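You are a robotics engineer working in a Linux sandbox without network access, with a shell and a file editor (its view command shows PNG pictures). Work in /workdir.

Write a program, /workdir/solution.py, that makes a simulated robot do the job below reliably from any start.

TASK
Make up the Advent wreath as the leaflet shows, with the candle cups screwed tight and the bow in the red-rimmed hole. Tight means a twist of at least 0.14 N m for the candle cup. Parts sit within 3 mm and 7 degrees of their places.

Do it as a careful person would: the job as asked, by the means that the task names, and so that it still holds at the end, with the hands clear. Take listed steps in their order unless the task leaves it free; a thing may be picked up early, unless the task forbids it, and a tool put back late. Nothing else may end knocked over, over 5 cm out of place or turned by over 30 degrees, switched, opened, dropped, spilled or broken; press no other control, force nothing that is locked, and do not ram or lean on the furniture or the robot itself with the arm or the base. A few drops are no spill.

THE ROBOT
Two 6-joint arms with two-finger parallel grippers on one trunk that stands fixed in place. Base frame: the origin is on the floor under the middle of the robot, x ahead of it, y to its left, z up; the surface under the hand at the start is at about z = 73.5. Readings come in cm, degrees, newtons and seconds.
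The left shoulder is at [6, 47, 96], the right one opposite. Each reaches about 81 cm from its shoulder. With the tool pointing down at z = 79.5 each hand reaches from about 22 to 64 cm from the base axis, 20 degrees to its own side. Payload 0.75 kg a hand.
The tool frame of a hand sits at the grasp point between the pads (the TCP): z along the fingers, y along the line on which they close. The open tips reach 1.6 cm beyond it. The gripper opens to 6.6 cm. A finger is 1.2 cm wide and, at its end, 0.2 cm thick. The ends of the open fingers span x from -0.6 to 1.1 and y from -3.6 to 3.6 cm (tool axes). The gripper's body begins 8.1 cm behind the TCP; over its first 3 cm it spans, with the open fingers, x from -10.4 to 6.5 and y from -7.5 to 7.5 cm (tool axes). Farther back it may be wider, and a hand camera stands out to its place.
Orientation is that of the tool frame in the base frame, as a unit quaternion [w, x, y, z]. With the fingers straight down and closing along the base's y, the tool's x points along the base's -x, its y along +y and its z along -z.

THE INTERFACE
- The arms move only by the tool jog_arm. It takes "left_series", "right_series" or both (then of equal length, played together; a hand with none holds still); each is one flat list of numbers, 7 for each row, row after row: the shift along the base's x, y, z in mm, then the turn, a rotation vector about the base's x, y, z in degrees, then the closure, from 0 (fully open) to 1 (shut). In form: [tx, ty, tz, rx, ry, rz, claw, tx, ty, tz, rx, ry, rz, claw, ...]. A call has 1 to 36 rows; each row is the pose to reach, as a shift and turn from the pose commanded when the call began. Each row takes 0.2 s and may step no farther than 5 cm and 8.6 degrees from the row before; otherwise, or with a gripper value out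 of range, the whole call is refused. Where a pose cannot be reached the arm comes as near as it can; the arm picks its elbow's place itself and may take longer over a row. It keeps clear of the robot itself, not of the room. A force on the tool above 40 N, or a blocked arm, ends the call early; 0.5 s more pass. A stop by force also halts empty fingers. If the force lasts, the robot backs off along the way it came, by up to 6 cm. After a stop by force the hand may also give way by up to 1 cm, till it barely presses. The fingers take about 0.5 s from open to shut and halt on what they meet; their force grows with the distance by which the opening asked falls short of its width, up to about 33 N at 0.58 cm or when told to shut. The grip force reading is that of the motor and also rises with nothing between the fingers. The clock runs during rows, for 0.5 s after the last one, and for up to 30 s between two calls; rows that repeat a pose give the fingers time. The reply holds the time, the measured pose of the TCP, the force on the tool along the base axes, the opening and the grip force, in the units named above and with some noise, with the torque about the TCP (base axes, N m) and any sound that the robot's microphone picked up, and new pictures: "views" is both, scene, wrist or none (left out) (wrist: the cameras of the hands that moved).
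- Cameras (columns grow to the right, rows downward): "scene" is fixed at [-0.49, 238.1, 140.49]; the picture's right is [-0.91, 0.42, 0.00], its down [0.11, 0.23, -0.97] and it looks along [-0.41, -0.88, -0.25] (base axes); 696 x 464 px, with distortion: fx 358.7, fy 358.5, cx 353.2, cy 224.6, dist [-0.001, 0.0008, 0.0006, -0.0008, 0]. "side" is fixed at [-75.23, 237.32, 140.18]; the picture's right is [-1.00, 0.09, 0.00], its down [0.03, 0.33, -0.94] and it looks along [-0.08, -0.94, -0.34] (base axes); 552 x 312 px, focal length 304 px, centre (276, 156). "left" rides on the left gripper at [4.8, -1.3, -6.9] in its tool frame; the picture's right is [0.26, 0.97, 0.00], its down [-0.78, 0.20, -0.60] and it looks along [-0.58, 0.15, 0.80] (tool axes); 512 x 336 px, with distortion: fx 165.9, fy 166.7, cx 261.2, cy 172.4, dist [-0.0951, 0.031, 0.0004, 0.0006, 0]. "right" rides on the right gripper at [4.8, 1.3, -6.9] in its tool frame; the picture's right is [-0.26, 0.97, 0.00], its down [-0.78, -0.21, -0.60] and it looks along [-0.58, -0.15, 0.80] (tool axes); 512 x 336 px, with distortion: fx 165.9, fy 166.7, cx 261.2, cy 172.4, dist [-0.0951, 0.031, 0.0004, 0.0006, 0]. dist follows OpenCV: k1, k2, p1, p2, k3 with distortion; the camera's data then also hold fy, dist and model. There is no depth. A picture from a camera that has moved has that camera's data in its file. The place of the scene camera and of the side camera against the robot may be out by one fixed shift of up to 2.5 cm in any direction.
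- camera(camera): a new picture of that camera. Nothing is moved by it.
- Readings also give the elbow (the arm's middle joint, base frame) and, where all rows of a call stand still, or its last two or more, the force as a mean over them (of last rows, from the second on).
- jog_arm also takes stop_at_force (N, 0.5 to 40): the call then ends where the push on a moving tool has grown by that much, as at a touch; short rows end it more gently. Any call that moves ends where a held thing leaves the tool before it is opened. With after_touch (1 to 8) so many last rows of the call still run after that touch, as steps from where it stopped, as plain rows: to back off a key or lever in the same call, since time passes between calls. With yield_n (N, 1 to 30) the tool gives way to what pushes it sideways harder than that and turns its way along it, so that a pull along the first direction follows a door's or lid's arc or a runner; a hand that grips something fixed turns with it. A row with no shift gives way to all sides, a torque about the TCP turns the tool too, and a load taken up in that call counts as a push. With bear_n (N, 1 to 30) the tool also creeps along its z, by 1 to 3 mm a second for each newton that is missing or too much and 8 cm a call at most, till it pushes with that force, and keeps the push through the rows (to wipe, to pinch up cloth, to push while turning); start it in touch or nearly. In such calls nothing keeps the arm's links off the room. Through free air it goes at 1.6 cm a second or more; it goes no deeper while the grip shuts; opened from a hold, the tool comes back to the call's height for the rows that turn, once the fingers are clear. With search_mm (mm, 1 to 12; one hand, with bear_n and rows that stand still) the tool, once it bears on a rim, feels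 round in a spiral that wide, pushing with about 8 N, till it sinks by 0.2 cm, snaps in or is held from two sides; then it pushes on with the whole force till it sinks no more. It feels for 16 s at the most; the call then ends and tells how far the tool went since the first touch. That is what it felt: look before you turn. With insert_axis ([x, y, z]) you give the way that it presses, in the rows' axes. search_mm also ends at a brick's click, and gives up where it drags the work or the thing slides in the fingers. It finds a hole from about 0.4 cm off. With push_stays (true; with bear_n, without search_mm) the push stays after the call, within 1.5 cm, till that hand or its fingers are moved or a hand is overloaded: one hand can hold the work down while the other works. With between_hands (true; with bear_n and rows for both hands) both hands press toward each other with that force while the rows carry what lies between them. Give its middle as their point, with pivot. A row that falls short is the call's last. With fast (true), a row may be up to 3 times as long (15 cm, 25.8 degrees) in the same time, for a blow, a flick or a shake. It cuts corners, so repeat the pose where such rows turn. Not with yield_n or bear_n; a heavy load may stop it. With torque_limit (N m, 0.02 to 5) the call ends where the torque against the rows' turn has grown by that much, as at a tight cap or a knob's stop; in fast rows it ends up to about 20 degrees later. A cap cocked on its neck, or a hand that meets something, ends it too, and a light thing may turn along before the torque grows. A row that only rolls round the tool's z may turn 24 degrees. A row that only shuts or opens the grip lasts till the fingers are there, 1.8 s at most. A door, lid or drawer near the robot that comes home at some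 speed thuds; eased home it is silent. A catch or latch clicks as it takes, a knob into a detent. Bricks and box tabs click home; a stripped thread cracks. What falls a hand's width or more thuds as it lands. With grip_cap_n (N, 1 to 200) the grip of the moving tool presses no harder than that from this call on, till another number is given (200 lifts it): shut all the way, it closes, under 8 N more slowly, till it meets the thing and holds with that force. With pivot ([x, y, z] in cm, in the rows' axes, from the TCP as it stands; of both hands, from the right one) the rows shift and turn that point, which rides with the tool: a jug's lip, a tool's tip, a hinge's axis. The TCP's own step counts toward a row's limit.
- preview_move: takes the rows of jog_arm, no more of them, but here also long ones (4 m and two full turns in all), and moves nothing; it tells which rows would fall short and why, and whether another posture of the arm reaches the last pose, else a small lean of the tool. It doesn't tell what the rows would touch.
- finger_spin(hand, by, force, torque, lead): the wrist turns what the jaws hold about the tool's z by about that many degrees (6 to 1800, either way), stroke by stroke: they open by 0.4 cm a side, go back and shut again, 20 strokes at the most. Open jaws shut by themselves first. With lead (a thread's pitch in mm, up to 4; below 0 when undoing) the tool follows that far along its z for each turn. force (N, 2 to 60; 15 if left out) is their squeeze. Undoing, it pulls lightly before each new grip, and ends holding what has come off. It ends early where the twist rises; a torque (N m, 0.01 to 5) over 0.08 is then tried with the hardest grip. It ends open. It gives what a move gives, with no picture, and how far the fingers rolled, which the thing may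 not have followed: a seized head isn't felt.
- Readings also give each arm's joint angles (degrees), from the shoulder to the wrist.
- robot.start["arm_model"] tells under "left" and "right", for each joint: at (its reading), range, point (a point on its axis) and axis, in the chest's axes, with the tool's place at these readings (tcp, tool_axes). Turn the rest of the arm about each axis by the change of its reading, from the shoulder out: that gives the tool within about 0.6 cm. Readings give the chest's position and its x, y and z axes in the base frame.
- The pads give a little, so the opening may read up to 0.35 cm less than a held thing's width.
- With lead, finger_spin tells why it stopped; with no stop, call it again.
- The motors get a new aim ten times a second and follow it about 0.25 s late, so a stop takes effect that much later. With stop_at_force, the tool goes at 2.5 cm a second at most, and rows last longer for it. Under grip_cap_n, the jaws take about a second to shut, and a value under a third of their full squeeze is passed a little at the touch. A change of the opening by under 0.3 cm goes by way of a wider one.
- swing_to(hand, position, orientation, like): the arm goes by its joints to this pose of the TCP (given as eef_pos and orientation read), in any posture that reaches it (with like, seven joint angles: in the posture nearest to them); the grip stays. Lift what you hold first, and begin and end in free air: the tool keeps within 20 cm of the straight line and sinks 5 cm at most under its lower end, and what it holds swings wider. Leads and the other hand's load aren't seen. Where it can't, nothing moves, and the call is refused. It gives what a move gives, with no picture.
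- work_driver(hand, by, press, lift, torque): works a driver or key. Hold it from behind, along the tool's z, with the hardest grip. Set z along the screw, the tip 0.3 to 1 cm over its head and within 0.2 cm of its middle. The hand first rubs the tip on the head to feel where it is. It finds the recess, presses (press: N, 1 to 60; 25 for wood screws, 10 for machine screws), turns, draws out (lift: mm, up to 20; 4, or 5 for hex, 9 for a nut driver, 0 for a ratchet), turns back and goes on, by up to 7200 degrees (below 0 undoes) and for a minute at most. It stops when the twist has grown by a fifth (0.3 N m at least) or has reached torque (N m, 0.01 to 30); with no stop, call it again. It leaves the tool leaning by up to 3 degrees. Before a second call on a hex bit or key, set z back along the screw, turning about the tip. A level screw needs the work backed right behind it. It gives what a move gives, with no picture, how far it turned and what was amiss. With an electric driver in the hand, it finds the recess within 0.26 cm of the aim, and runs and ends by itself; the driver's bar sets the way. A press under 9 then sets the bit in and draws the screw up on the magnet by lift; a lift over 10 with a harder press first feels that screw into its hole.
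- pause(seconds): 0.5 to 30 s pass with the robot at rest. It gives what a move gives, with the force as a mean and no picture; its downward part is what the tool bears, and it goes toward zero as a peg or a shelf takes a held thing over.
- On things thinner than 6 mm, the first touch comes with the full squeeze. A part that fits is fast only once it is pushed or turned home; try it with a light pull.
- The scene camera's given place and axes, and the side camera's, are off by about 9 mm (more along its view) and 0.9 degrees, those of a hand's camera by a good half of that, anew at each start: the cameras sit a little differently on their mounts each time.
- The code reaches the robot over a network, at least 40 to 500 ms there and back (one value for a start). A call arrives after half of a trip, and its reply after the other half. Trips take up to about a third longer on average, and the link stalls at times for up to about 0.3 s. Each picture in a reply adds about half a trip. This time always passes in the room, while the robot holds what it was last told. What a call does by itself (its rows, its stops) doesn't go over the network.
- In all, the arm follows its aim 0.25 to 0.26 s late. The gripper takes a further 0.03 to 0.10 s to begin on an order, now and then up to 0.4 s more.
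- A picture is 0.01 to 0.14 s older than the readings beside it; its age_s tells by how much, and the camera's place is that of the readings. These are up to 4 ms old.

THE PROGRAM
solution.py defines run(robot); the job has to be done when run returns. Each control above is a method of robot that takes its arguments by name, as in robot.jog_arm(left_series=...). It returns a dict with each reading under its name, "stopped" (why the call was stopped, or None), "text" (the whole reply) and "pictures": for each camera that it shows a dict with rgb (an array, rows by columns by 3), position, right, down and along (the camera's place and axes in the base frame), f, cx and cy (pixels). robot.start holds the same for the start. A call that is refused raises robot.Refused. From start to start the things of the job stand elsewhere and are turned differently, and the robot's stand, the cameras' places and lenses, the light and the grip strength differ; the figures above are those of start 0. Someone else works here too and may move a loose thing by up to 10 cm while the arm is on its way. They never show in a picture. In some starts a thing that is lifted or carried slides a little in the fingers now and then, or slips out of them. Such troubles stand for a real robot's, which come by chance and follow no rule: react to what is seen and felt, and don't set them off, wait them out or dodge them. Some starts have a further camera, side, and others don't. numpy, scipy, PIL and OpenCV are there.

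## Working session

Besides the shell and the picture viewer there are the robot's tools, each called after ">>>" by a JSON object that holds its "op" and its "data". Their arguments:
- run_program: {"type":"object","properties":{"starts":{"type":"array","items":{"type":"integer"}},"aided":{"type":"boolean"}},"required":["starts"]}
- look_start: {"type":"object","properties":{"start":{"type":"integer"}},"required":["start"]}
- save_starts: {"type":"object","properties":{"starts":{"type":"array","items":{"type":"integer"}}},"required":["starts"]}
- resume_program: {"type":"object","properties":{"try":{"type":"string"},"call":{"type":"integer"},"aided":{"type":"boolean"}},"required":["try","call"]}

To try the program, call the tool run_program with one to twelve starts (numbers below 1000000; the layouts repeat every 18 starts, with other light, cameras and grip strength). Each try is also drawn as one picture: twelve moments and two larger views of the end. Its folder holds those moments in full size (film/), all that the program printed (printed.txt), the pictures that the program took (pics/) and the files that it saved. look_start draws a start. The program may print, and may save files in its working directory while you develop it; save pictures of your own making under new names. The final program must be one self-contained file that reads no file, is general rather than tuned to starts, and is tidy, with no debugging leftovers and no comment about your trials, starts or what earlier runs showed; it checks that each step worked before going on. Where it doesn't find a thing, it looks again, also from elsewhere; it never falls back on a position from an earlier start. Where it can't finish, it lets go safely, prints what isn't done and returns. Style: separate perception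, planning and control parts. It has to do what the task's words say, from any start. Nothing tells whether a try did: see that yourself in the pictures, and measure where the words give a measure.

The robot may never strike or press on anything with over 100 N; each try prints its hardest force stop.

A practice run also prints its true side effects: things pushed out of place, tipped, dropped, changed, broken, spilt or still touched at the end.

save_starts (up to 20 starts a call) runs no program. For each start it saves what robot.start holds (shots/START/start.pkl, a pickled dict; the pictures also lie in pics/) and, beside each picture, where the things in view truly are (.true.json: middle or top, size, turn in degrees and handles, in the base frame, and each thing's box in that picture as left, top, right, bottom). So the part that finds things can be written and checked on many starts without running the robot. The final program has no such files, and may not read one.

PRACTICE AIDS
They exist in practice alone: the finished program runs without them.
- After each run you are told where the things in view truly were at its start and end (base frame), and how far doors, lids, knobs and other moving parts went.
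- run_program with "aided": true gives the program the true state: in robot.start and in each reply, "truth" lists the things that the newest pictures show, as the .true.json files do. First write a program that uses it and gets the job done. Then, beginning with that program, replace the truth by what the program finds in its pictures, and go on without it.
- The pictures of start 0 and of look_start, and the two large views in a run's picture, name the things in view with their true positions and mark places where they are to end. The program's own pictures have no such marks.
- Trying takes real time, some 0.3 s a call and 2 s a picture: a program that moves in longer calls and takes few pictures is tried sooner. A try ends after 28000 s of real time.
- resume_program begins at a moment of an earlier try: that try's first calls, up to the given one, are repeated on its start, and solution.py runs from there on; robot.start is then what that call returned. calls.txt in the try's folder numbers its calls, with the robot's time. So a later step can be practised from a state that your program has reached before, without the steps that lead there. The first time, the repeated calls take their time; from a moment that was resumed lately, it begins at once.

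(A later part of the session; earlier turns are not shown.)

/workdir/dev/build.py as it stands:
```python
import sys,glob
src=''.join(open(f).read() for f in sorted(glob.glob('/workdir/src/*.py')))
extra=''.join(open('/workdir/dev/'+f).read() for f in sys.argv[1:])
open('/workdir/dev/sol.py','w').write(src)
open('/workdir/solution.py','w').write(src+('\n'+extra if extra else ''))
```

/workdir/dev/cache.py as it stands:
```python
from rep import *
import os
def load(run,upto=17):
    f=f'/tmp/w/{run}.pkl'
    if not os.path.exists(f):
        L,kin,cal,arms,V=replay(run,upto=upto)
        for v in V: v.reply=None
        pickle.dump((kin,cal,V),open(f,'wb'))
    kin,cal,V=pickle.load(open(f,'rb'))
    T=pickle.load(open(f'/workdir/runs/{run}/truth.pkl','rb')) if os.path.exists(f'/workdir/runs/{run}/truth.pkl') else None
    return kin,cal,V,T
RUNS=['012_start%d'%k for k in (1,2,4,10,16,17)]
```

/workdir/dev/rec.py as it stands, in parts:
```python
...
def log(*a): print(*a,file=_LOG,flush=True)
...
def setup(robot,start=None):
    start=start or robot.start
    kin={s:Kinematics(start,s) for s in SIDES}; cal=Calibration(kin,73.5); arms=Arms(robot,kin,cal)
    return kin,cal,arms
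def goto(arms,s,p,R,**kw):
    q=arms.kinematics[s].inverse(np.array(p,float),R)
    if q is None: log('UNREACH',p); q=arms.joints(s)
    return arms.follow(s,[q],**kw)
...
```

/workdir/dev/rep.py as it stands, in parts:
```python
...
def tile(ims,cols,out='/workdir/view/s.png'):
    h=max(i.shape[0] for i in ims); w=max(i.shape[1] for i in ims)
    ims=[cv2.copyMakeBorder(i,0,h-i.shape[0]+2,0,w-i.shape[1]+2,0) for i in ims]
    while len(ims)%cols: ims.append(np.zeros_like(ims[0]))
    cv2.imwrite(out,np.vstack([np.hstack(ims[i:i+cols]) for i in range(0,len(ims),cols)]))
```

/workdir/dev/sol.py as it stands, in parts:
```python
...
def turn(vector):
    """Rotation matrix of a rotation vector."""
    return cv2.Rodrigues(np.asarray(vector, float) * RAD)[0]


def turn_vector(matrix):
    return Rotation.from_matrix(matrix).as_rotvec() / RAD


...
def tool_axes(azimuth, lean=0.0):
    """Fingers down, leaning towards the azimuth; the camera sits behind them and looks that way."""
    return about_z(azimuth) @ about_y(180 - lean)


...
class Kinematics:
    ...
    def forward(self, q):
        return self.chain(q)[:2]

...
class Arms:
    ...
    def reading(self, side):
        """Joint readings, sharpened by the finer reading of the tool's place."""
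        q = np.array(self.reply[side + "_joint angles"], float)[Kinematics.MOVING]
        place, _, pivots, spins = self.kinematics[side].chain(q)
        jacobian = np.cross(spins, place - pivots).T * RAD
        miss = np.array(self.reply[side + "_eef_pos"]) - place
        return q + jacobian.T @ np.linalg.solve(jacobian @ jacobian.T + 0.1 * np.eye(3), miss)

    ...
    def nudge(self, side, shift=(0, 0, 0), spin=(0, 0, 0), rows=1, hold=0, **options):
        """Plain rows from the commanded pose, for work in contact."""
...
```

View /workdir/start0/pics/000_scene.png

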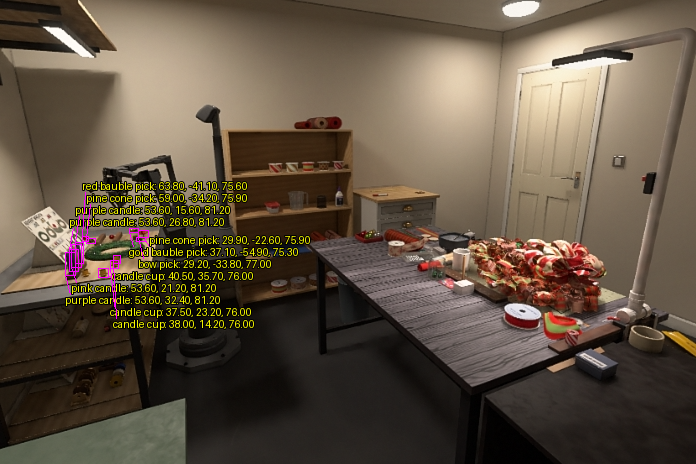

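```bash
cd /workdir; cat dev/rep.py dev/fake.py dev/sheet.py; ls runs/012_start1; ls runs/012_start1/pics | head -5; cat runs/012_start1/dev.log | cut -c1-200 | tail -50; cat shots/1/pics/*scene*.true.json | head -60
```

```text
from sol import *
import pickle
np.set_printoptions(precision=2,suppress=True,linewidth=200)
def replay(run,upto=None,observe=True):
    L=pickle.load(open(f'/workdir/runs/{run}/log.pkl','rb')); st=L[0][2]
    kin={s:Kinematics(st,s) for s in SIDES}; cal=Calibration(kin,73.5)
    class R: start=st
    arms=Arms(R,kin,cal); V=[]
    for i,(n,kw,r) in enumerate(L):
        if 'left_eef_pos' in r: arms.reply=r
        for s,v in arms.views(r).items() if 'pictures' in r else []:
            v.i=i; v.reply=arms.reply; V.append(v)
            if observe and (upto is None or i<=upto): cal.observe(v)
    for v in V: cal.locate(v)
    return L,kin,cal,arms,V
def ortho(v,o,ex,ey,xr,yr,ppc=20,grid=1):
    xs=np.arange(xr[0],xr[1],1/ppc); ys=np.arange(yr[1],yr[0],-1/ppc)
    P=o+xs[None,:,None]*ex+ys[:,None,None]*ey; uv=v.project(P).astype(np.float32)
    im=cv2.remap(v.rgb,uv[...,0],uv[...,1],cv2.INTER_CUBIC)[:,:,::-1].copy(); g=im.copy()
    if grid:
      for x in range(int(np.ceil(xr[0])),int(xr[1])+1,grid): cv2.line(g,(int((x-xr[0])*ppc),0),(int((x-xr[0])*ppc),9999),(0,0,255) if x==0 else (255,255,0) if x%5==0 else (255,0,0))
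      for y in range(int(np.ceil(yr[0])),int(yr[1])+1,grid): cv2.line(g,(0,int((yr[1]-y)*ppc)),(9999,int((yr[1]-y)*ppc)),(0,0,255) if y==0 else (255,255,0) if y%5==0 else (255,0,0))
    return cv2.addWeighted(im,0.75,g,0.25,0)
def tile(ims,cols,out='/workdir/view/s.png'):
    h=max(i.shape[0] for i in ims); w=max(i.shape[1] for i in ims)
    ims=[cv2.copyMakeBorder(i,0,h-i.shape[0]+2,0,w-i.shape[1]+2,0) for i in ims]
    while len(ims)%cols: ims.append(np.zeros_like(ims[0]))
    cv2.imwrite(out,np.vstack([np.hstack(ims[i:i+cols]) for i in range(0,len(ims),cols)]))
import pickle
class Fake:
    class Refused(Exception): pass
    def __init__(s,run):
        s.L=pickle.load(open(f'/workdir/runs/{run}/log.pkl','rb')); s.start=s.L[0][2]; s.i=0
    def __getattr__(s,n):
        def g(**kw):
            s.i+=1
            if s.i>=len(s.L): raise EOFError
            assert s.L[s.i][0]==n,(s.i,n,s.L[s.i][0])
            return s.L[s.i][2]
        return g
import sys, cv2, numpy as np
def sheet(files,out,cols=2,scale=2,rot=True,crop=None):
    ims=[]
    for f in files:
        im=cv2.imread(f)
        if crop: im=im[crop[1]:crop[3],crop[0]:crop[2]]
        if rot: im=cv2.rotate(im,cv2.ROTATE_180)
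        im=cv2.resize(im,None,fx=scale,fy=scale,interpolation=cv2.INTER_CUBIC)
        cv2.putText(im,f.split('/')[-1],(5,16),0,0.5,(0,255,255),1)
        ims.append(im)
    h=max(i.shape[0] for i in ims); w=max(i.shape[1] for i in ims)
    ims=[cv2.copyMakeBorder(i,0,h-i.shape[0],0,w-i.shape[1],0) for i in ims]
    while len(ims)%cols: ims.append(np.zeros_like(ims[0]))
    cv2.imwrite(out,np.vstack([np.hstack(ims[i:i+cols]) for i in range(0,len(ims),cols)]))
if __name__=='__main__':
    import argparse
    a=argparse.ArgumentParser(); a.add_argument('files',nargs='+'); a.add_argument('-o',default='/workdir/view/s.png'); a.add_argument('-c',type=int,default=2); a.add_argument('-s',type=float,default=1.5); a.add_argument('--raw',action='store_true'); a.add_argument('--crop',type=int,nargs=4)
    a=a.parse_args(); sheet(a.files,a.o,a.c,a.s,not a.raw,a.crop)
calls.txt
dev.log
film
film.png
log.pkl
pics
printed.txt
solution.py
truth.pkl
000_left.json
000_left.png
000_right.json
000_right.png
000_scene.json
left 8
left 7
left 3
right 11
right 10
right 6
right 7
right 7
right 7
right 3
cal [41.61  5.7  77.2   0.11] [[ 1.59  0.94 -0.55 -6.91 -0.44  0.84  0.   -0.02 -0.22  0.03  0.42 -0.01  0.3  -0.05]
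 [-0.7   0.33 -0.34  3.43 -1.75  2.35 -0.   -0.03  0.45 -0.27  0.    0.16 -0.03  0.18]] [np.float64(2.0), np.float64(0.5), np.float64(0.8), np.float64(0.5), np.float64(0.8), np.float64(1.8), np.float6
view 18 right [ 28.  -16.3  75. ] [ 31.07 -18.5   92.95] [ 41.87  12.69 100.21  13.42  74.74  57.35] True [-0.07 -0.08  0.02]
view 19 right [ 28.  -36.3  75. ] [ 31.07 -38.5   92.95] [ 12.6   -3.35 121.29   8.23  74.74  29.75] True [ 0.09 -0.05 -0.03]
view 20 right [ 44.  -40.3  75. ] [ 44.94 -43.96  92.95] [-2.23 15.38 96.31 13.22 76.95 53.95] True [-0.03 -0.1   0.04]
view 21 right [ 44.  -20.3  75. ] [ 44.94 -23.96  92.95] [24.5  22.24 85.87 15.43 73.84 79.45] True [-0.18  0.23 -0.07]
view 22 right [ 58.  -22.3  75. ] [ 56.98 -25.94  92.95] [ 17.07  39.27  56.75  14.43  79.66 105.35] True [ 0.16 -0.23  0.05]
view 23 right [ 60.  -40.3  75. ] [ 57.8  -43.37  92.95] [ -1.77  31.63  70.44  15.05  73.82 104.85] True [ 0.05 -0.25 -0.08]
view 24 right [ 70.  -28.3  75. ] [ 65.88 -31.62  92.57] [ 10.93  48.37  40.7   12.84  75.11 138.85] True [-0.    0.55  0.67]
view 25 right [ 50.  -34.3  75.9] [ 46.75 -40.24  84.05] [ -6.53  21.41 115.2   49.73  46.75  67.05] True [-0.07 -0.24 -0.5 ]
view 26 right [ 50.  -34.3  75.9] [ 47.81 -34.21  86.27] [ 22.68  19.52 104.51 -16.27  48.07  62.55] True [ 0.01  0.18 -0.06]
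view 27 right [ 54.4 -38.3  75.6] [ 54.31 -40.49  85.97] [  2.31  28.44  90.02  15.43  54.47 -65.55] True [ 0.11 -0.22 -0.04]
view 28 right [ 54.4 -38.3  75.6] [ 52.26 -37.83  85.97] [ 16.71  25.27  95.17 -15.87  52.16  65.35] True [-0.07  0.19  0.13]
view 29 right [ 58.4 -40.1  75. ] [ 58.31 -42.29  85.37] [  0.05  35.62  78.47  14.95  59.05 -66.25] True [ 0.   -0.25  0.  ]
view 30 right [ 58.4 -40.1  75. ] [ 56.26 -39.63  85.37] [ 13.23  31.64  86.16 -14.89  53.94  60.65] True [-0.18  0.15 -0.23]
view 31 right [ 44.  -38.2  75.7] [ 43.91 -40.39  86.07] [  3.34  11.56 116.79  18.05  44.54 -68.75] True [ 0.04 -0.05  0.23]
view 32 right [ 44.  -38.2  75.7] [ 41.86 -37.73  86.07] [ 21.74  10.55 119.2  -18.85  44.54  74.65] True [ 0.08  0.19 -0.15]
view 33 right [ 36.4 -28.3  75.6] [ 37.07 -30.39  85.97] [ 20.6    7.32 123.76  18.94  42.84 -72.35] True [ 0.09 -0.19  0.  ]
view 34 right [ 36.4 -28.3  75.6] [ 34.23 -28.59  85.97] [ 41.03   5.12 127.2  -19.96  41.85  74.95] True [-0.07  0.06 -0.1 ]
view 35 right [ 42.2 -16.4  77.3] [ 41.18 -24.41  84.17] [ 13.33  22.61 117.67  64.25  49.65  54.95] True [-0.03 -0.16 -0.01]
view 36 right [ 42.2 -16.4  77.3] [ 40.11 -17.07  87.67] [ 46.79  21.04  98.57 -15.47  53.14  65.25] True [-0.04  0.11  0.06]
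view 37 right [ 47.8 -30.5  75.6] [ 48.09 -32.67  85.97] [ 13.    21.21 101.96  16.64  49.84 -66.85] True [ 0.09 -0.1   0.14]
view 38 right [ 47.8 -30.5  75.6] [ 45.61 -30.41  85.97] [ 29.06  19.19 105.66 -17.19  48.65  69.55] True [-0.09  0.3  -0.03]
view 39 right [ 30.9 -14.5  77. ] [ 31.18 -21.95  84.54] [ 24.    12.75 131.11  62.33  44.75  54.25] True [ 0.1  -0.17 -0.13]
view 40 right [ 30.9 -14.5  77. ] [ 29.16 -15.84  87.37] [ 59.31  10.01 116.33 -16.07  44.92  59.85] True [-0.11  0.05  0.06]
back 41
back 42
view 44 left [28.  27.7 75. ] [30.59 29.94 93.52] [ 27.8    0.18 115.72  11.3   74.36  43.24] True [-0.13 -0.1   0.03]
view 45 left [28.  47.7 75. ] [30.59 49.94 93.52] [ -9.42  -5.07 121.97   2.89  77.96  10.04] True [0.15 0.17 0.03]
view 46 left [44.  51.7 75. ] [44.55 55.09 93.52] [-17.16  17.55  91.75  10.38  82.03  40.24] True [-0.03  0.08  0.09]
view 47 left [44.  31.7 75. ] [43.74 33.68 93.73] [14.87 13.26 97.01 10.28 72.67 71.44] True [-0.04 -0.21  0.05]
view 48 left [58.  33.7 75. ] [56.79 35.28 93.73] [ 8.98 34.3  63.4   9.69 81.05 97.64] True [ 0.09  0.32 -0.02]
view 49 left [60.  51.7 75. ] [58.79 54.91 93.52] [-14.21  40.68  51.61  14.19  90.57  75.94] True [-0.13  0.37  0.8 ]
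view 50 left [50.7 50.8 75.3] [50.04 54.03 85.82] [-14.83  30.73  87.59  14.79  69.47  58.84] True [ 0.15 -0.27 -0.55]
view 51 left [50.7 50.8 75.3] [45.61 54.98 84.14] [-27.33  19.7  117.49  50.29  46.53  65.74] True [-0.14 -0.14 -0.28]
view 52 left [26.3 42.5 76. ] [24.89 42.48 86.94] [ 18.68 -18.16 148.72  -6.31  49.08  82.44] True [-0.09 -0.09  0.01]
view 53 left [26.3 42.5 76. ] [26.52 44.55 86.83] [ -1.65 -17.97 149.57  12.58  44.34 -69.86] True [ 0.04 -0.   -0.05]
leaflet 55
back 56
back 57
{"time_s": 0.0, "things": [{"name": "pink candle", "centre": [53.6, 31.2, 81.2], "size": [2.2, 2.2, 13.0], "yaw": -90.0, "tilt": 0, "foot_top_z": [74.7, 87.7], "box": [130, 259, 139, 279]}, {"name": "purple candle", "centre": [53.6, 42.4, 81.2], "size": [2.2, 2.2, 13.0], "yaw": -90.0, "tilt": 0, "foot_top_z": [74.7, 87.7], "box": [140, 273, 150, 293]}, {"name": "purple candle", "centre": [53.6, 36.8, 81.2], "size": [2.2, 2.2, 13.0], "yaw": -90.0, "tilt": 0, "foot_top_z": [74.7, 87.7], "box": [134, 267, 143, 286]}, {"name": "purple candle", "centre": [53.6, 25.6, 81.2], "size": [2.2, 2.2, 13.0], "yaw": -90.0, "tilt": 0, "foot_top_z": [74.7, 87.7], "box": [126, 253, 135, 273]}, {"name": "pine cone pick", "centre": [50.0, -34.3, 75.9], "size": [3.1, 3.1, 6.4], "yaw": 135.0, "tilt": 94, "foot_top_z": [73.8, 78.0], "box": [101, 209, 108, 215]}, {"name": "pine cone pick", "centre": [54.4, -38.3, 75.6], "size": [3.1, 3.1, 6.4], "yaw": 63.0, "tilt": 51, "foot_top_z": [72.1, 79.1], "box": [91, 210, 97, 215]}, {"name": "pine cone pick", "centre": [58.4, -40.1, 75.0], "size": [3.1, 3.1, 6.4], "yaw": 35.0, "tilt": 96, "foot_top_z": [72.8, 77.3], "box": [82, 212, 89, 217]}, {"name": "pine cone pick", "centre": [44.0, -38.2, 75.7], "size": [3.1, 3.1, 6.4], "yaw": 61.0, "tilt": 50, "foot_top_z":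 [71.9, 79.4]}, {"name": "red bauble pick", "centre": [36.4, -28.3, 75.6], "size": [3.2, 3.2, 5.8], "yaw": 164.0, "tilt": 71, "foot_top_z": [72.5, 78.7], "box": [129, 205, 135, 212]}, {"name": "red bauble pick", "centre": [42.2, -16.4, 77.3], "size": [3.2, 3.2, 5.8], "yaw": -5.0, "tilt": 3, "foot_top_z": [74.3, 80.2], "box": [124, 215, 130, 224]}, {"name": "gold bauble pick", "centre": [47.8, -30.5, 75.6], "size": [3.2, 3.2, 5.8], "yaw": -62.0, "tilt": 70, "foot_top_z": [72.9, 78.2], "box": [106, 212, 115, 218]}, {"name": "bow pick", "centre": [30.9, -14.5, 77.0], "size": [5.5, 5.4, 5.2], "yaw": 78.0, "tilt": 0, "foot_top_z": [74.4, 79.6], "box": [145, 210, 156, 217]}, {"name": "candle cup", "centre": [50.7, 50.8, 75.3], "size": [3.8, 3.8, 3.3], "yaw": 111.0, "tilt": 52, "foot_top_z": [72.4, 78.2], "box": [158, 296, 166, 304]}, {"name": "candle cup", "centre": [26.3, 42.5, 76.0], "size": [3.8, 3.8, 3.3], "yaw": 174.0, "tilt": 0, "foot_top_z": [74.4, 77.7], "box": [200, 261, 208, 269]}, {"name": "candle cup", "centre": [26.9, 34.6, 76.0], "size": [3.8, 3.8, 3.3], "yaw": 126.0, "tilt": 0, "foot_top_z": [74.4, 77.7], "box": [192, 253, 199, 261]}, {"name": "candle cup", "centre": [44.1, 46.7, 76.0], "size": [3.8, 3.8, 3.3], "yaw": 79.0, "tilt": 0, "foot_top_z": [74.4, 77.7], "box": [168, 283, 177, 291]}]}
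```

```bash
cd /workdir/dev; cat > /tmp/a.py <<'E'
import sys; sys.path.insert(0,'/workdir/dev')
from cache import *
kin,cal,V,T=load('012_start1')
ims=[v.rgb[:,:,::-1].copy() for v in V if v.i in (2,20,21,22,25,35,46,47,50)]
tile(ims,3)
E
python3 /tmp/a.py
```

```text
(no output)
```

View /workdir/view/s.png

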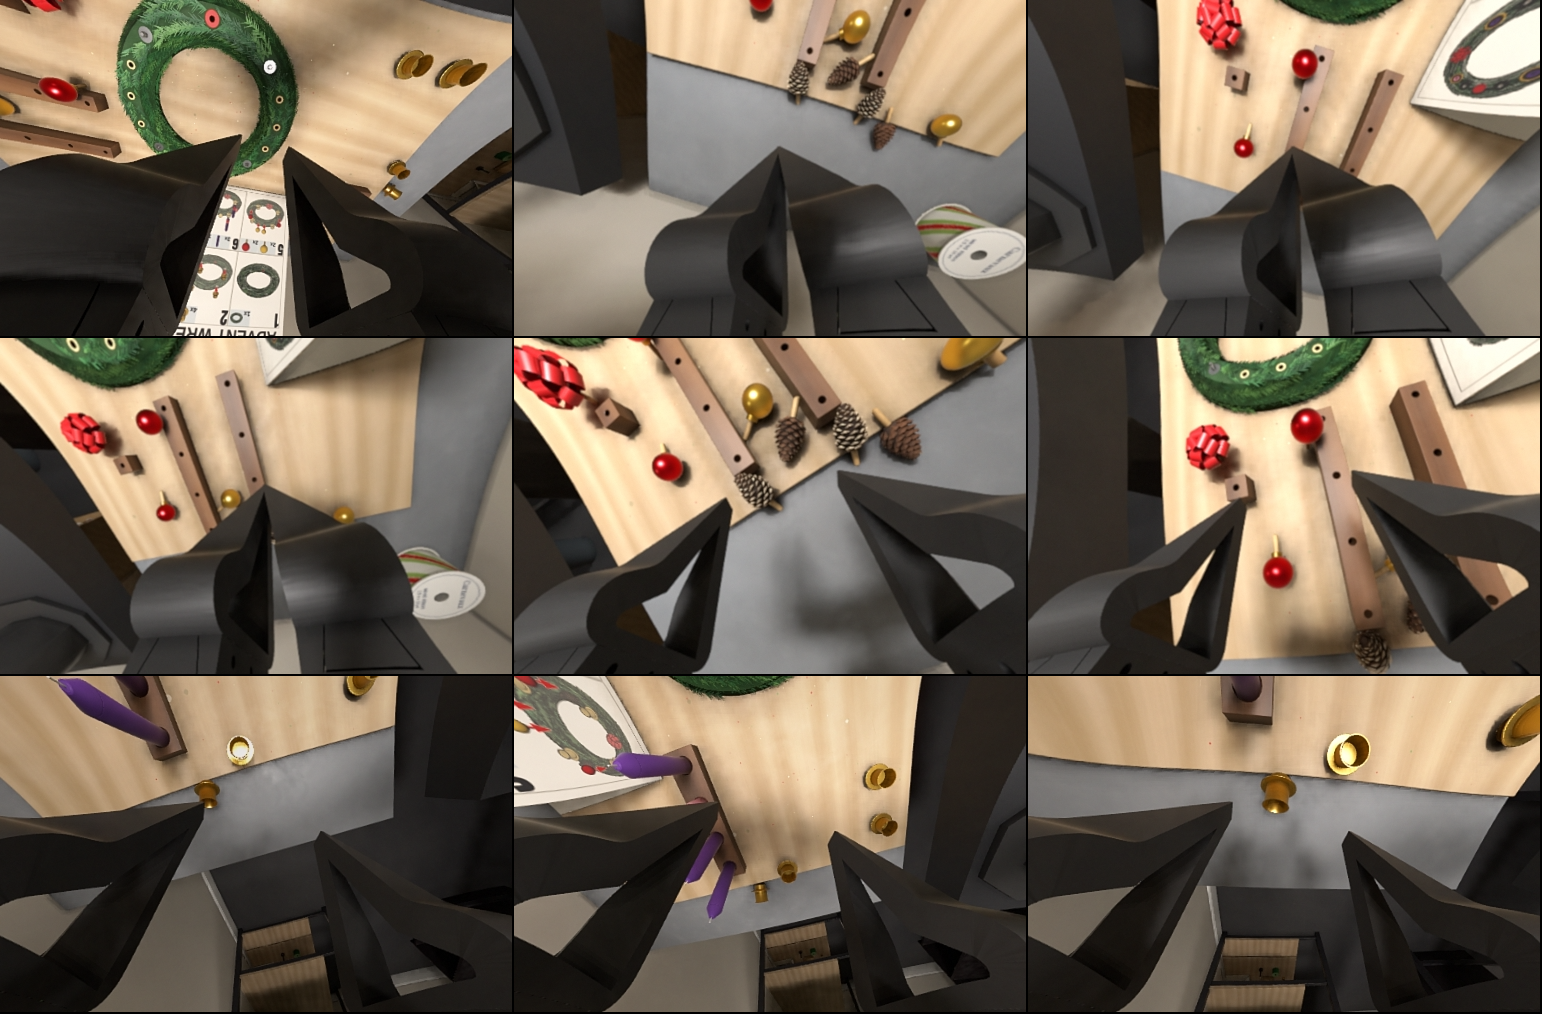

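```bash
cd /workdir/dev; cat > e7.py <<'E'
def raw(arms,s,q,rows=1,**kw):
    f=arms.kinematics[s].forward; o,A=f(arms.aim[s]); p,R=f(q)
    arms.reply=arms.robot.jog_arm(**{s+'_series':[float(v) for k in range(1,rows+1) for v in (*(10*(p-o)*k/rows),*(turn_vector(R@A.T)*k/rows),arms.claw[s])]},**kw); arms.aim[s]=q
def exp(robot):
    kin,cal,arms=setup(robot); s='right'
    for p,R in (([41,-8,86],tool_axes(45,40)),([33,-14,84],tool_axes(0,0))):
        goto(arms,s,p,R,settle=3)
        raw(arms,s,arms.aim[s]+2.0,4); q0=arms.reading(s); a0=arms.aim[s].copy(); p0=np.array(arms.reply[s+'_eef_pos'])
        for step,n in ((0,4),(0.04,14),(0.2,5),(0,3),(-0.08,22)):
            log('step',step)
            for k in range(n):
                raw(arms,s,arms.aim[s]+step); log(round(arms.aim[s][0]-a0[0],2),arms.reading(s)-q0,10*(np.array(arms.reply[s+'_eef_pos'])-p0),arms.reply['time'])
E
python3 build.py rec.py e7.py; cat ../runs/008_start0/dev.log | tail -22 | cut -c1-420
```

```text
Traceback (most recent call last):
  File "solution.py", line 612, in run
    try: exp(robot)
         ~~~^^^^^^^
  File "solution.py", line 621, in exp
    goto(arms,s,p+[0,0,8],R); slide(arms,s,p,R,pace=0.4,picture=True); st('at cup',arms.reply)
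    ~~~~^^^^^^^^^^^^^^^^^^^^
  File "solution.py", line 594, in goto
    return arms.follow({s:[q]},**kw)
           ~~~~~~~~~~~^^^^^^^^^^^^^^
  File "solution.py", line 536, in follow
    if self.take(self.robot.jog_arm(**series, **options))["stopped"]:
                 ~~~~~~~~~~~~~~~~~~^^^^^^^^^^^^^^^^^^^^^
  File "solution.py", line 581, in g
    r=f(**kw); s.log.append((n,kw,r)); return r
Refused: row 1 steps farther than a row can; nothing moved
```

>>> {"op": "run_program", "data": {"starts": [1]}}

```text
start 1: the program ran to its end; ended at 117 s after 100 calls; force stops 0; side effects: none; picture: runs/013_start1/film.png
truly, at the start (base frame, cm): pink candle middle [53.6, 31.2, 81.2], turned -90.0 degrees; purple candle middle [53.6, 42.4, 81.2], turned -90.0 degrees; purple candle middle [53.6, 36.8, 81.2], turned -90.0 degrees; purple candle middle [53.6, 25.6, 81.2], turned -90.0 degrees; pine cone pick middle [50.0, -34.3, 75.9], turned 135.0 degrees; pine cone pick middle [54.4, -38.3, 75.6], turned 63.0 degrees; pine cone pick middle [58.4, -40.1, 75.0], turned 35.0 degrees; pine cone pick middle [44.0, -38.2, 75.7], turned 61.0 degrees; red bauble pick middle [36.4, -28.3, 75.6], turned 164.0 degrees; red bauble pick middle [42.2, -16.4, 77.3], turned -5.0 degrees; gold bauble pick middle [47.8, -30.5, 75.6], turned -62.0 degrees; bow pick middle [30.9, -14.5, 77.0], turned 78.0 degrees; candle cup middle [50.7, 50.8, 75.3], turned 111.0 degrees; candle cup middle [26.3, 42.5, 76.0], turned 174.0 degrees; candle cup middle [26.9, 34.6, 76.0], turned 126.0 degrees; candle cup middle [44.1, 46.7, 76.0], turned 79.0 degrees
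truly, at the end (base frame, cm): pink candle middle [53.6, 31.2, 81.2], turned -90.0 degrees; purple candle middle [53.6, 42.4, 81.2], turned -90.0 degrees; purple candle middle [53.6, 36.8, 81.2], turned -90.0 degrees; purple candle middle [53.6, 25.6, 81.2], turned -90.0 degrees; pine cone pick middle [50.0, -34.3, 75.9], turned 135.0 degrees; pine cone pick middle [54.4, -38.3, 75.6], turned 63.0 degrees; pine cone pick middle [58.4, -40.1, 75.0], turned 35.0 degrees; pine cone pick middle [44.0, -38.2, 75.7], turned 61.0 degrees; red bauble pick middle [36.4, -28.3, 75.6], turned 164.0 degrees; red bauble pick middle [42.2, -16.4, 77.3], turned -5.0 degrees; gold bauble pick middle [47.8, -30.5, 75.6], turned -62.0 degrees; gold bauble pick middle [66.9, -38.0, 75.4], turned -68.0 degrees; bow pick middle [30.9, -14.5, 77.0], turned 78.0 degrees; candle cup middle [50.7, 50.8, 75.3], turned 111.0 degrees; candle cup middle [26.3, 42.5, 76.0], turned 174.0 degrees; candle cup middle [26.9, 34.6, 76.0], turned 126.0 degrees
```

```bash
cd /workdir; cat runs/013_start1/dev.log | cut -c1-110
```

```text
step 0
0.0 [ 0.02  0.03  0.03 -0.2   0.01  0.1 ] [-0.2 -0.2 -0.5] 6.0
0.0 [ 0.02  0.05  0.09 -0.2  -0.    0.1 ] [-0.5 -0.5 -0.9] 7.0
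0.0 [ 0.02  0.07  0.1  -0.2   0.    0.2 ] [-0.6 -0.6 -1.1] 8.1
0.0 [ 0.04  0.08  0.12 -0.2   0.02  0.2 ] [-0.8 -0.7 -1.4] 9.2
step 0.04
0.04 [ 0.04  0.09  0.23  1.1   0.02 -0.4 ] [-2.  -0.9 -2.3] 10.4
0.08 [ 0.06  0.1   0.26  1.2   0.03 -0.6 ] [-2.3 -1.  -2.5] 11.5
0.12 [ 0.05  0.19  0.24  2.1   0.12 -1.5 ] [-2.9 -1.1 -3.5] 12.6
0.16 [ 0.05  0.2   0.3   1.8   0.11 -1.6 ] [-2.9 -1.4 -3.9] 13.8
0.2 [ 0.14  0.31  0.31  1.2  -0.   -1.  ] [-3.4 -0.9 -4.7] 14.9
0.24 [ 0.11  0.34  0.38  2.5  -0.   -1.6 ] [-4.2 -1.2 -5.4] 16.0
0.28 [ 0.13  0.4   0.42  2.5   0.01 -1.6 ] [-4.7 -1.4 -6.3] 17.1
0.32 [ 0.27  0.5   0.44  1.4   0.12 -0.6 ] [-5.3 -1.6 -7.3] 18.2
0.36 [0.4  0.51 0.5  0.8  0.1  0.1 ] [-6.  -1.2 -7.6] 19.3
0.4 [0.41 0.6  0.5  0.6  0.1  0.3 ] [-6.1 -1.4 -8.4] 20.4
0.44 [ 0.51  0.59  0.79  1.3  -0.    0.  ] [-8.3 -1.8 -9.8] 21.6
0.48 [ 0.51  0.59  0.85  2.    0.12 -0.6 ] [ -9.1  -2.3 -10.4] 22.8
0.52 [ 0.55  0.71  0.81  1.7   0.41 -0.4 ] [ -9.4  -3.  -11.8] 23.9
0.56 [ 0.57  0.72  0.83  1.5   0.41 -0.2 ] [ -9.5  -3.1 -12. ] 25.0
step 0.2
0.76 [ 0.68  0.82  0.92  2.7   0.71 -0.8 ] [-11.8  -3.6 -14. ] 26.2
0.96 [ 0.95  1.    1.01  2.9   1.11 -1.1 ] [-14.8  -4.  -16.8] 27.3
1.16 [1.1  1.2  1.33 2.3  0.81 0.3 ] [-16.8  -4.6 -19.6] 28.5
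1.36 [1.23 1.33 1.57 3.1  1.02 0.1 ] [-19.6  -5.8 -22.5] 29.6
1.56 [ 1.41  1.63  1.58  3.6   1.49 -0.4 ] [-22.   -6.6 -26. ] 30.7
step 0
1.56 [ 1.42  1.67  1.58  3.6   1.49 -0.4 ] [-22.2  -6.7 -26.3] 31.9
1.56 [ 1.44  1.68  1.6   3.6   1.51 -0.4 ] [-22.4  -6.8 -26.5] 33.0
1.56 [ 1.44  1.7   1.63  3.6   1.52 -0.4 ] [-22.6  -7.  -26.8] 34.1
step -0.08
1.48 [1.45 1.71 1.65 2.8  1.53 0.5 ] [-22.3  -7.4 -26.9] 35.3
1.4 [1.48 1.76 1.65 2.6  1.62 0.6 ] [-22.5  -7.6 -27.5] 36.4
1.32 [1.49 1.72 1.64 2.6  1.52 0.6 ] [-22.4  -7.1 -26.9] 37.5
1.24 [ 1.51  1.73  1.63  3.1   1.61 -0.1 ] [-22.9  -7.1 -27.2] 38.6
1.16 [1.49 1.73 1.62 2.4  1.41 0.3 ] [-22.1  -6.8 -26.8] 39.7
1.08 [1.49 1.73 1.61 2.7  1.4  0.2 ] [-22.2  -6.6 -26.7] 40.9
1.0 [ 1.42  1.73  1.61  2.89  1.41 -0.3 ] [-21.8  -7.  -26.8] 42.0
0.92 [ 1.37  1.7   1.56  2.2   0.93 -0.1 ] [-20.4  -5.8 -25.3] 43.2
0.84 [ 1.3   1.7   1.55  2.7   0.93 -0.6 ] [-20.2  -6.  -25.3] 44.3
0.76 [ 1.24  1.72  1.5   2.4   0.7  -0.8 ] [-19.1  -5.4 -24.8] 45.4
0.68 [ 1.15  1.7   1.48  2.8   0.69 -0.8 ] [-18.6  -5.6 -24.6] 46.5
0.6 [ 1.14  1.7   1.43  1.6   0.72 -0.1 ] [-17.7  -5.9 -24.2] 47.6
0.52 [ 1.06  1.69  1.32  3.    0.82 -1.3 ] [-17.6  -5.6 -23.8] 48.7
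0.44 [ 0.83  1.61  1.28  2.69  0.4  -1.3 ] [-15.1  -5.3 -22.2] 49.8
0.36 [ 0.8   1.64  1.12  3.3   0.51 -2.1 ] [-14.8  -4.8 -21.9] 50.8
0.28 [0.79 1.6  1.08 0.3  0.39 0.4 ] [-12.6  -5.1 -20.7] 51.9
0.2 [0.78 1.55 0.99 0.8  0.39 0.2 ] [-12.3  -4.4 -19.9] 53.0
0.12 [0.78 1.38 0.93 0.4  0.12 0.  ] [-11.4  -3.2 -17.5] 54.1
0.04 [ 0.59  1.38  0.78  1.3   0.19 -0.5 ] [-10.1  -3.3 -16.9] 55.2
-0.04 [ 0.58  1.27  0.71  1.3   0.01 -0.9 ] [ -9.4  -2.4 -15.3] 56.5
-0.12 [ 0.41  1.26  0.61  2.1   0.11 -1.9 ] [ -8.4  -2.8 -14.9] 57.6
-0.2 [ 0.22  1.18  0.53  2.3  -0.09 -2.3 ] [ -6.6  -2.7 -13.4] 58.7
step 0
0.0 [ 0.06  0.05 -0.02 -0.02  0.11  0.1 ] [-0.5 -0.1 -0.2] 64.7
0.0 [ 0.09  0.08  0.01 -0.01  0.12  0.1 ] [-0.9 -0.2 -0.5] 65.8
0.0 [ 0.09  0.08  0.02 -0.    0.12  0.1 ] [-1.  -0.2 -0.6] 66.9
0.0 [ 0.1   0.09  0.03 -0.    0.12  0.1 ] [-1.1 -0.3 -0.7] 68.0
step 0.04
0.04 [0.1  0.11 0.04 0.   0.12 0.1 ] [-1.2 -0.3 -0.9] 69.2
0.08 [0.2  0.13 0.03 0.   0.11 0.2 ] [-1.7  0.2 -1. ] 70.3
0.12 [ 0.19  0.13  0.06  0.1  -0.08  0.2 ] [-1.6  0.6 -1.2] 71.4
0.16 [ 0.29  0.14  0.16  0.1  -0.17  0.3 ] [-2.4  0.7 -1.7] 72.5
0.2 [ 0.33  0.11  0.34  0.07 -0.28  0.3 ] [-2.9  0.2 -2.2] 73.6
0.24 [0.43 0.23 0.32 0.07 0.3  0.9 ] [-4.8 -1.  -2.8] 74.7
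0.28 [0.56 0.23 0.34 0.08 0.31 1.  ] [-5.7 -0.6 -2.9] 75.8
0.32 [0.55 0.28 0.3  0.48 0.31 1.  ] [-6.5  0.2 -3. ] 77.0
0.36 [0.56 0.29 0.32 0.48 0.32 1.  ] [-6.7  0.1 -3.2] 78.3
0.4 [0.56 0.28 0.39 0.48 0.2  1.  ] [-6.7  0.1 -3.4] 79.5
0.44 [0.6  0.28 0.53 0.5  0.13 1.  ] [-7.4 -0.2 -3.9] 80.6
0.48 [0.59 0.46 0.54 0.5  0.64 1.  ] [-8.8 -2.1 -5. ] 81.6
0.52 [0.6  0.47 0.55 0.5  0.64 1.  ] [-8.9 -2.1 -5.1] 82.7
0.56 [0.61 0.47 0.57 0.5  0.56 1.  ] [-8.9 -2.  -5.2] 83.8
step 0.2
0.76 [0.75 0.7  0.6  0.98 0.7  1.  ] [-11.4  -1.5  -7. ] 85.0
0.96 [1.01 0.81 1.09 1.01 0.59 1.1 ] [-14.9  -2.8  -9.6] 86.1
1.16 [1.31 1.09 1.1  1.   1.2  1.3 ] [-18.3  -3.9 -11.3] 87.2
1.36 [1.36 1.29 1.23 1.48 1.32 1.4 ] [-20.8  -4.3 -13. ] 88.3
1.56 [1.66 1.41 1.51 1.48 1.3  1.5 ] [-23.7  -4.8 -14.9] 89.4
step 0
1.56 [1.67 1.47 1.62 1.49 1.32 1.6 ] [-24.4  -5.6 -15.6] 90.5
1.56 [1.68 1.45 1.68 1.49 1.3  1.6 ] [-24.6  -5.7 -15.7] 91.6
1.56 [1.68 1.47 1.7  1.49 1.31 1.6 ] [-24.7  -5.9 -15.9] 92.8
step -0.08
1.48 [1.69 1.49 1.71 1.5  1.41 1.6 ] [-25.1  -6.2 -16. ] 93.9
1.4 [1.7  1.51 1.73 1.5  1.51 1.6 ] [-25.5  -6.6 -16.2] 95.0
1.32 [1.7  1.53 1.7  1.4  1.29 1.6 ] [-24.7  -6.  -16.4] 96.2
1.24 [1.7  1.57 1.62 1.4  1.43 1.6 ] [-24.8  -6.1 -16.2] 97.2
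1.16 [1.68 1.55 1.58 1.29 1.4  1.6 ] [-24.1  -6.  -16. ] 98.3
1.08 [1.66 1.58 1.51 1.18 1.02 1.6 ] [-22.7  -5.  -16.2] 99.4
1.0 [1.61 1.58 1.53 1.2  1.03 1.6 ] [-22.6  -5.3 -16.2] 100.5
0.92 [1.57 1.57 1.47 0.99 0.99 1.6 ] [-21.4  -5.3 -16. ] 101.6
0.84 [1.46 1.55 1.43 0.98 1.04 1.6 ] [-20.8  -5.7 -15.6] 102.8
0.76 [1.38 1.53 1.3  0.89 0.52 1.6 ] [-18.5  -4.  -15.3] 103.8
0.68 [1.36 1.51 1.29 0.78 0.59 1.6 ] [-18.1  -4.3 -15.2] 105.0
0.6 [1.3  1.52 1.25 0.8  0.73 1.6 ] [-18.1  -4.8 -15.1] 106.0
0.52 [1.26 1.48 1.1  0.58 0.61 1.3 ] [-16.4  -4.1 -14.3] 107.1
0.44 [1.17 1.52 1.02 0.59 0.7  1.2 ] [-15.8  -4.3 -14.3] 108.3
0.36 [1.08 1.51 0.93 0.39 0.52 1.2 ] [-14.1  -4.1 -14. ] 109.3
0.28 [0.82 1.46 0.91 0.41 0.42 0.8 ] [-12.4  -4.6 -13.5] 110.4
0.2 [0.8  1.46 0.65 0.3  0.55 0.8 ] [-11.3  -3.9 -12.5] 111.6
0.12 [0.79 1.24 0.66 0.2  0.12 0.7 ] [ -9.7  -2.5 -11.3] 112.7
0.04 [ 0.68  1.06  0.66  0.19 -0.15  0.5 ] [ -8.2  -2.  -10. ] 113.8
-0.04 [0.6  1.04 0.61 0.1  0.03 0.5 ] [-7.7 -2.6 -9.6] 114.8
-0.12 [0.52 1.04 0.57 0.01 0.03 0.5 ] [-6.9 -2.9 -9.6] 115.9
-0.2 [ 0.48  0.87  0.42 -0.11 -0.47  0.5 ] [-4.4 -0.8 -7.9] 117.0
```

```bash
cd /workdir/dev; cat > /tmp/a.py <<'E'
import sys; sys.path.insert(0,'/workdir/dev')
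from rep import *
L=pickle.load(open('/workdir/runs/013_start1/log.pkl','rb'))
print(len(L)); 
for lo,hi in ((2,21),(52,76)):
  Rc=np.eye(3); pc=np.zeros(3); R0=None
  for i in range(lo,hi):
    n,kw,r=L[i]; row=np.array(kw['right_series'][-7:])
    q=r['right_orientation']; R=Rotation.from_quat([*q[1:],q[0]]).as_matrix(); p=np.array(r['right_eef_pos'])*10
    if R0 is None: R0,p0=R,p; print(r['right_joint angles']); continue
    Rc=turn(row[3:6])@Rc; pc=pc+row[:3]
    print(i,pc,p-p0,'|',turn_vector(Rc),turn_vector(R@R0.T))
print(L[60][2]['text']); print(L[60][1])
E
python3 /tmp/a.py
```

```text
101
[50.7, 24.0, 0.0, 110.6, -18.5, 10.7, 24.9]
3 [0. 0. 0.] [-0.2 -0.2 -0.5] | [0. 0. 0.] [-0.13 -0.05  0.07]
4 [0. 0. 0.] [-0.5 -0.5 -0.9] | [0. 0. 0.] [-0.13 -0.05  0.07]
5 [0. 0. 0.] [-0.6 -0.6 -1.1] | [0. 0. 0.] [-0.13 -0.05  0.07]
6 [0. 0. 0.] [-0.8 -0.7 -1.4] | [0. 0. 0.] [-0.13 -0.05  0.07]
7 [-0.55 -0.14 -0.66] [-2.  -0.9 -2.3] | [-0.06  0.11 -0.03] [ 0.11  0.59 -0.27]
8 [-1.1  -0.28 -1.33] [-2.3 -1.  -2.5] | [-0.13  0.21 -0.06] [ 0.01  0.55 -0.3 ]
9 [-1.64 -0.41 -1.99] [-2.9 -1.1 -3.5] | [-0.19  0.32 -0.09] [-0.14  0.84 -0.15]
10 [-2.19 -0.56 -2.65] [-2.9 -1.4 -3.9] | [-0.25  0.43 -0.12] [-0.29  0.63  0.14]
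11 [-2.74 -0.7  -3.31] [-3.4 -0.9 -4.7] | [-0.31  0.53 -0.14] [-0.27  0.67  0.  ]
12 [-3.29 -0.84 -3.97] [-4.2 -1.2 -5.4] | [-0.38  0.64 -0.17] [-0.08  1.18 -0.38]
13 [-3.84 -0.99 -4.63] [-4.7 -1.4 -6.3] | [-0.44  0.75 -0.2 ] [-0.12  1.16 -0.28]
14 [-4.39 -1.13 -5.29] [-5.3 -1.6 -7.3] | [-0.5   0.85 -0.23] [-0.35  1.07 -0.24]
15 [-4.94 -1.28 -5.95] [-6.  -1.2 -7.6] | [-0.57  0.96 -0.26] [-0.39  1.17 -0.22]
16 [-5.49 -1.43 -6.6 ] [-6.1 -1.4 -8.4] | [-0.63  1.07 -0.29] [-0.49  1.13 -0.26]
17 [-6.05 -1.58 -7.26] [-8.3 -1.8 -9.8] | [-0.7   1.17 -0.32] [-0.49  1.52 -0.32]
18 [-6.6  -1.73 -7.91] [ -9.1  -2.3 -10.4] | [-0.76  1.28 -0.35] [-0.48  1.8  -0.3 ]
19 [-7.15 -1.88 -8.57] [ -9.4  -3.  -11.8] | [-0.82  1.38 -0.38] [-0.93  1.74 -0.42]
20 [-7.7  -2.03 -9.22] [ -9.5  -3.1 -12. ] | [-0.89  1.49 -0.41] [-1.    1.83 -0.3 ]
[52.2, 25.2, 0.0, 101.2, 1.9, 57.7, 52.7]
53 [0. 0. 0.] [-0.5 -0.1 -0.2] | [0. 0. 0.] [-0.12 -0.12 -0.11]
54 [0. 0. 0.] [-0.9 -0.2 -0.5] | [0. 0. 0.] [-0.12  0.11 -0.11]
55 [0. 0. 0.] [-1.  -0.2 -0.6] | [0. 0. 0.] [-0.12  0.11 -0.11]
56 [0. 0. 0.] [-1.1 -0.3 -0.7] | [0. 0. 0.] [-0.12  0.11 -0.11]
57 [-0.62 -0.14 -0.44] [-1.2 -0.3 -0.9] | [-0.08  0.1  -0.02] [-0.12  0.11 -0.11]
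58 [-1.24 -0.29 -0.87] [-1.7  0.2 -1. ] | [-0.16  0.2  -0.04] [-0.12  0.11 -0.11]
59 [-1.87 -0.43 -1.3 ] [-1.6  0.6 -1.2] | [-0.23  0.29 -0.07] [0. 0. 0.]
60 [-2.49 -0.58 -1.73] [-2.4  0.7 -1.7] | [-0.31  0.39 -0.09] [0. 0. 0.]
61 [-3.11 -0.73 -2.16] [-2.9  0.2 -2.2] | [-0.39  0.49 -0.11] [-0.11  0.    0.  ]
62 [-3.73 -0.87 -2.59] [-4.8 -1.  -2.8] | [-0.47  0.59 -0.13] [-0.58  0.34 -0.45]
63 [-4.35 -1.02 -3.02] [-5.7 -0.6 -2.9] | [-0.55  0.68 -0.16] [-0.7   0.46 -0.44]
64 [-4.97 -1.17 -3.45] [-6.5  0.2 -3. ] | [-0.62  0.78 -0.18] [-0.47  0.68 -0.69]
65 [-5.6  -1.32 -3.88] [-6.7  0.1 -3.2] | [-0.7   0.88 -0.2 ] [-0.47  0.79 -0.69]
66 [-6.22 -1.48 -4.3 ] [-6.7  0.1 -3.4] | [-0.78  0.97 -0.22] [-0.47  0.79 -0.69]
67 [-6.84 -1.63 -4.72] [-7.4 -0.2 -3.9] | [-0.86  1.07 -0.24] [-0.47  0.79 -0.69]
68 [-7.46 -1.78 -5.15] [-8.8 -2.1 -5. ] | [-0.94  1.17 -0.27] [-1.15  1.15 -0.67]
69 [-8.08 -1.94 -5.57] [-8.9 -2.1 -5.1] | [-1.02  1.26 -0.29] [-1.15  1.15 -0.67]
70 [-8.71 -2.09 -5.99] [-8.9 -2.  -5.2] | [-1.1   1.36 -0.31] [-1.15  1.15 -0.67]
71 [-11.81  -2.89  -8.07] [-11.4  -1.5  -7. ] | [-1.5   1.84 -0.42] [-1.15  1.72 -0.8 ]
72 [-14.92  -3.71 -10.12] [-14.9  -2.8  -9.6] | [-1.9   2.32 -0.54] [-1.6   1.96 -0.67]
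73 [-18.03  -4.55 -12.15] [-18.3  -3.9 -11.3] | [-2.31  2.79 -0.65] [-2.39  2.55 -0.43]
74 [-21.14  -5.42 -14.15] [-20.8  -4.3 -13. ] | [-2.72  3.27 -0.76] [-2.4  3.  -0.9]
75 [-24.24  -6.31 -16.11] [-23.7  -4.8 -14.9] | [-3.13  3.73 -0.88] [-2.73  3.35 -0.78]
time: 72.5
left_eef_pos: [35.0, 22.93, 106.41]
left_orientation: [-0.01, 0.001, 1.0, 0.008]
left_wrist_force: [0.1, 0.0, -0.5]
left_wrist_torque: [0.01, -0.01, 0.02]
left_finger_gap: 6.63
left_grasp_force: 0.0
left_joint angles: [39.7, 4.3, 0.0, 84.0, 0.0, 93.1, 39.5]
left_elbow: [12.44, 41.62, 125.59]
right_eef_pos: [30.38, -14.25, 82.72]
right_orientation: [-0.033, 0.014, 0.999, -0.02]
right_wrist_force: [2.8, 1.6, 2.0]
right_wrist_torque: [-0.11, 0.04, 0.15]
right_finger_gap: 6.6
right_grasp_force: 0.0
right_joint angles: [52.5, 25.3, 0.0, 101.3, 2.0, 57.5, 53.0]
right_elbow: [17.29, -32.63, 120.74]
right joints allow a turn about the tool's z of: [120.0, -220.0]
chest position: [-0.01, -0.02, 96.0]
chest axes: [[1.0, 0.0, 0.0], [0.0, 1.0, 0.0], [0.0, 0.0, 1.0]]
{'right_series': [-0.6217960834905512, -0.14615952855557168, -0.43175871887299877, -0.07801358485075582, 0.09765491824197985, -0.022234061630172254, 0.0]}
```

```bash
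cd /workdir/dev; cat > e7.py <<'E'
def exp(robot):
    kin,cal,arms=setup(robot); s='right'
    goto(arms,s,[38,-20,86],tool_axes(30,10),settle=3)
    for ax in range(6):
        d=np.zeros(6); d[ax]=1
        arms.nudge(s,-0.5*d[:3],-2*d[3:],rows=2); arms.nudge(s,1.0*d[:3],4*d[3:],rows=4,hold=8)
        q0=arms.reading(s); p0=np.array(arms.reply[s+'_eef_pos']); R0=kin[s].forward(q0)[1]
        log('axis',ax)
        for k in range(1,19):
            arms.nudge(s,0.025*d[:3],0.1*d[3:],hold=2); q=arms.reading(s)
            log(round(k*(0.25 if ax<3 else 0.1),2),10*(np.array(arms.reply[s+'_eef_pos'])-p0),turn_vector(kin[s].forward(q)[1]@R0.T),q-q0)
E
python3 build.py rec.py e7.py
```

```text
(no output)
```

>>> {"op": "run_program", "data": {"starts": [1]}}

```text
start 1: the program ran to its end; ended at 192 s after 121 calls; force stops 0; side effects: none; picture: runs/014_start1/film.png
truly, at the start (base frame, cm): pink candle middle [53.6, 31.2, 81.2], turned -90.0 degrees; purple candle middle [53.6, 42.4, 81.2], turned -90.0 degrees; purple candle middle [53.6, 36.8, 81.2], turned -90.0 degrees; purple candle middle [53.6, 25.6, 81.2], turned -90.0 degrees; pine cone pick middle [50.0, -34.3, 75.9], turned 135.0 degrees; pine cone pick middle [54.4, -38.3, 75.6], turned 63.0 degrees; pine cone pick middle [58.4, -40.1, 75.0], turned 35.0 degrees; pine cone pick middle [44.0, -38.2, 75.7], turned 61.0 degrees; red bauble pick middle [36.4, -28.3, 75.6], turned 164.0 degrees; red bauble pick middle [42.2, -16.4, 77.3], turned -5.0 degrees; gold bauble pick middle [47.8, -30.5, 75.6], turned -62.0 degrees; bow pick middle [30.9, -14.5, 77.0], turned 78.0 degrees; candle cup middle [50.7, 50.8, 75.3], turned 111.0 degrees; candle cup middle [26.3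, 42.5, 76.0], turned 174.0 degrees; candle cup middle [26.9, 34.6, 76.0], turned 126.0 degrees; candle cup middle [44.1, 46.7, 76.0], turned 79.0 degrees
truly, at the end (base frame, cm): pink candle middle [53.6, 31.2, 81.2], turned -90.0 degrees; purple candle middle [53.6, 42.4, 81.2], turned -90.0 degrees; purple candle middle [53.6, 36.8, 81.2], turned -90.0 degrees; purple candle middle [53.6, 25.6, 81.2], turned -90.0 degrees; pine cone pick middle [50.0, -34.3, 75.9], turned 135.0 degrees; pine cone pick middle [54.4, -38.3, 75.6], turned 63.0 degrees; pine cone pick middle [58.4, -40.1, 75.0], turned 35.0 degrees; pine cone pick middle [44.0, -38.2, 75.7], turned 61.0 degrees; red bauble pick middle [36.4, -28.3, 75.6], turned 164.0 degrees; red bauble pick middle [37.3, -13.9, 75.6], turned 67.0 degrees; gold bauble pick middle [47.8, -30.5, 75.6], turned -62.0 degrees; bow pick middle [30.9, -14.5, 77.0], turned 78.0 degrees; candle cup middle [50.7, 50.8, 75.3], turned 111.0 degrees; candle cup middle [26.3, 42.5, 76.0], turned 174.0 degrees; candle cup middle [26.9, 34.6, 76.0], turned 126.0 degrees; candle cup middle [44.1, 46.7, 76.0], turned 79.0 degrees
```

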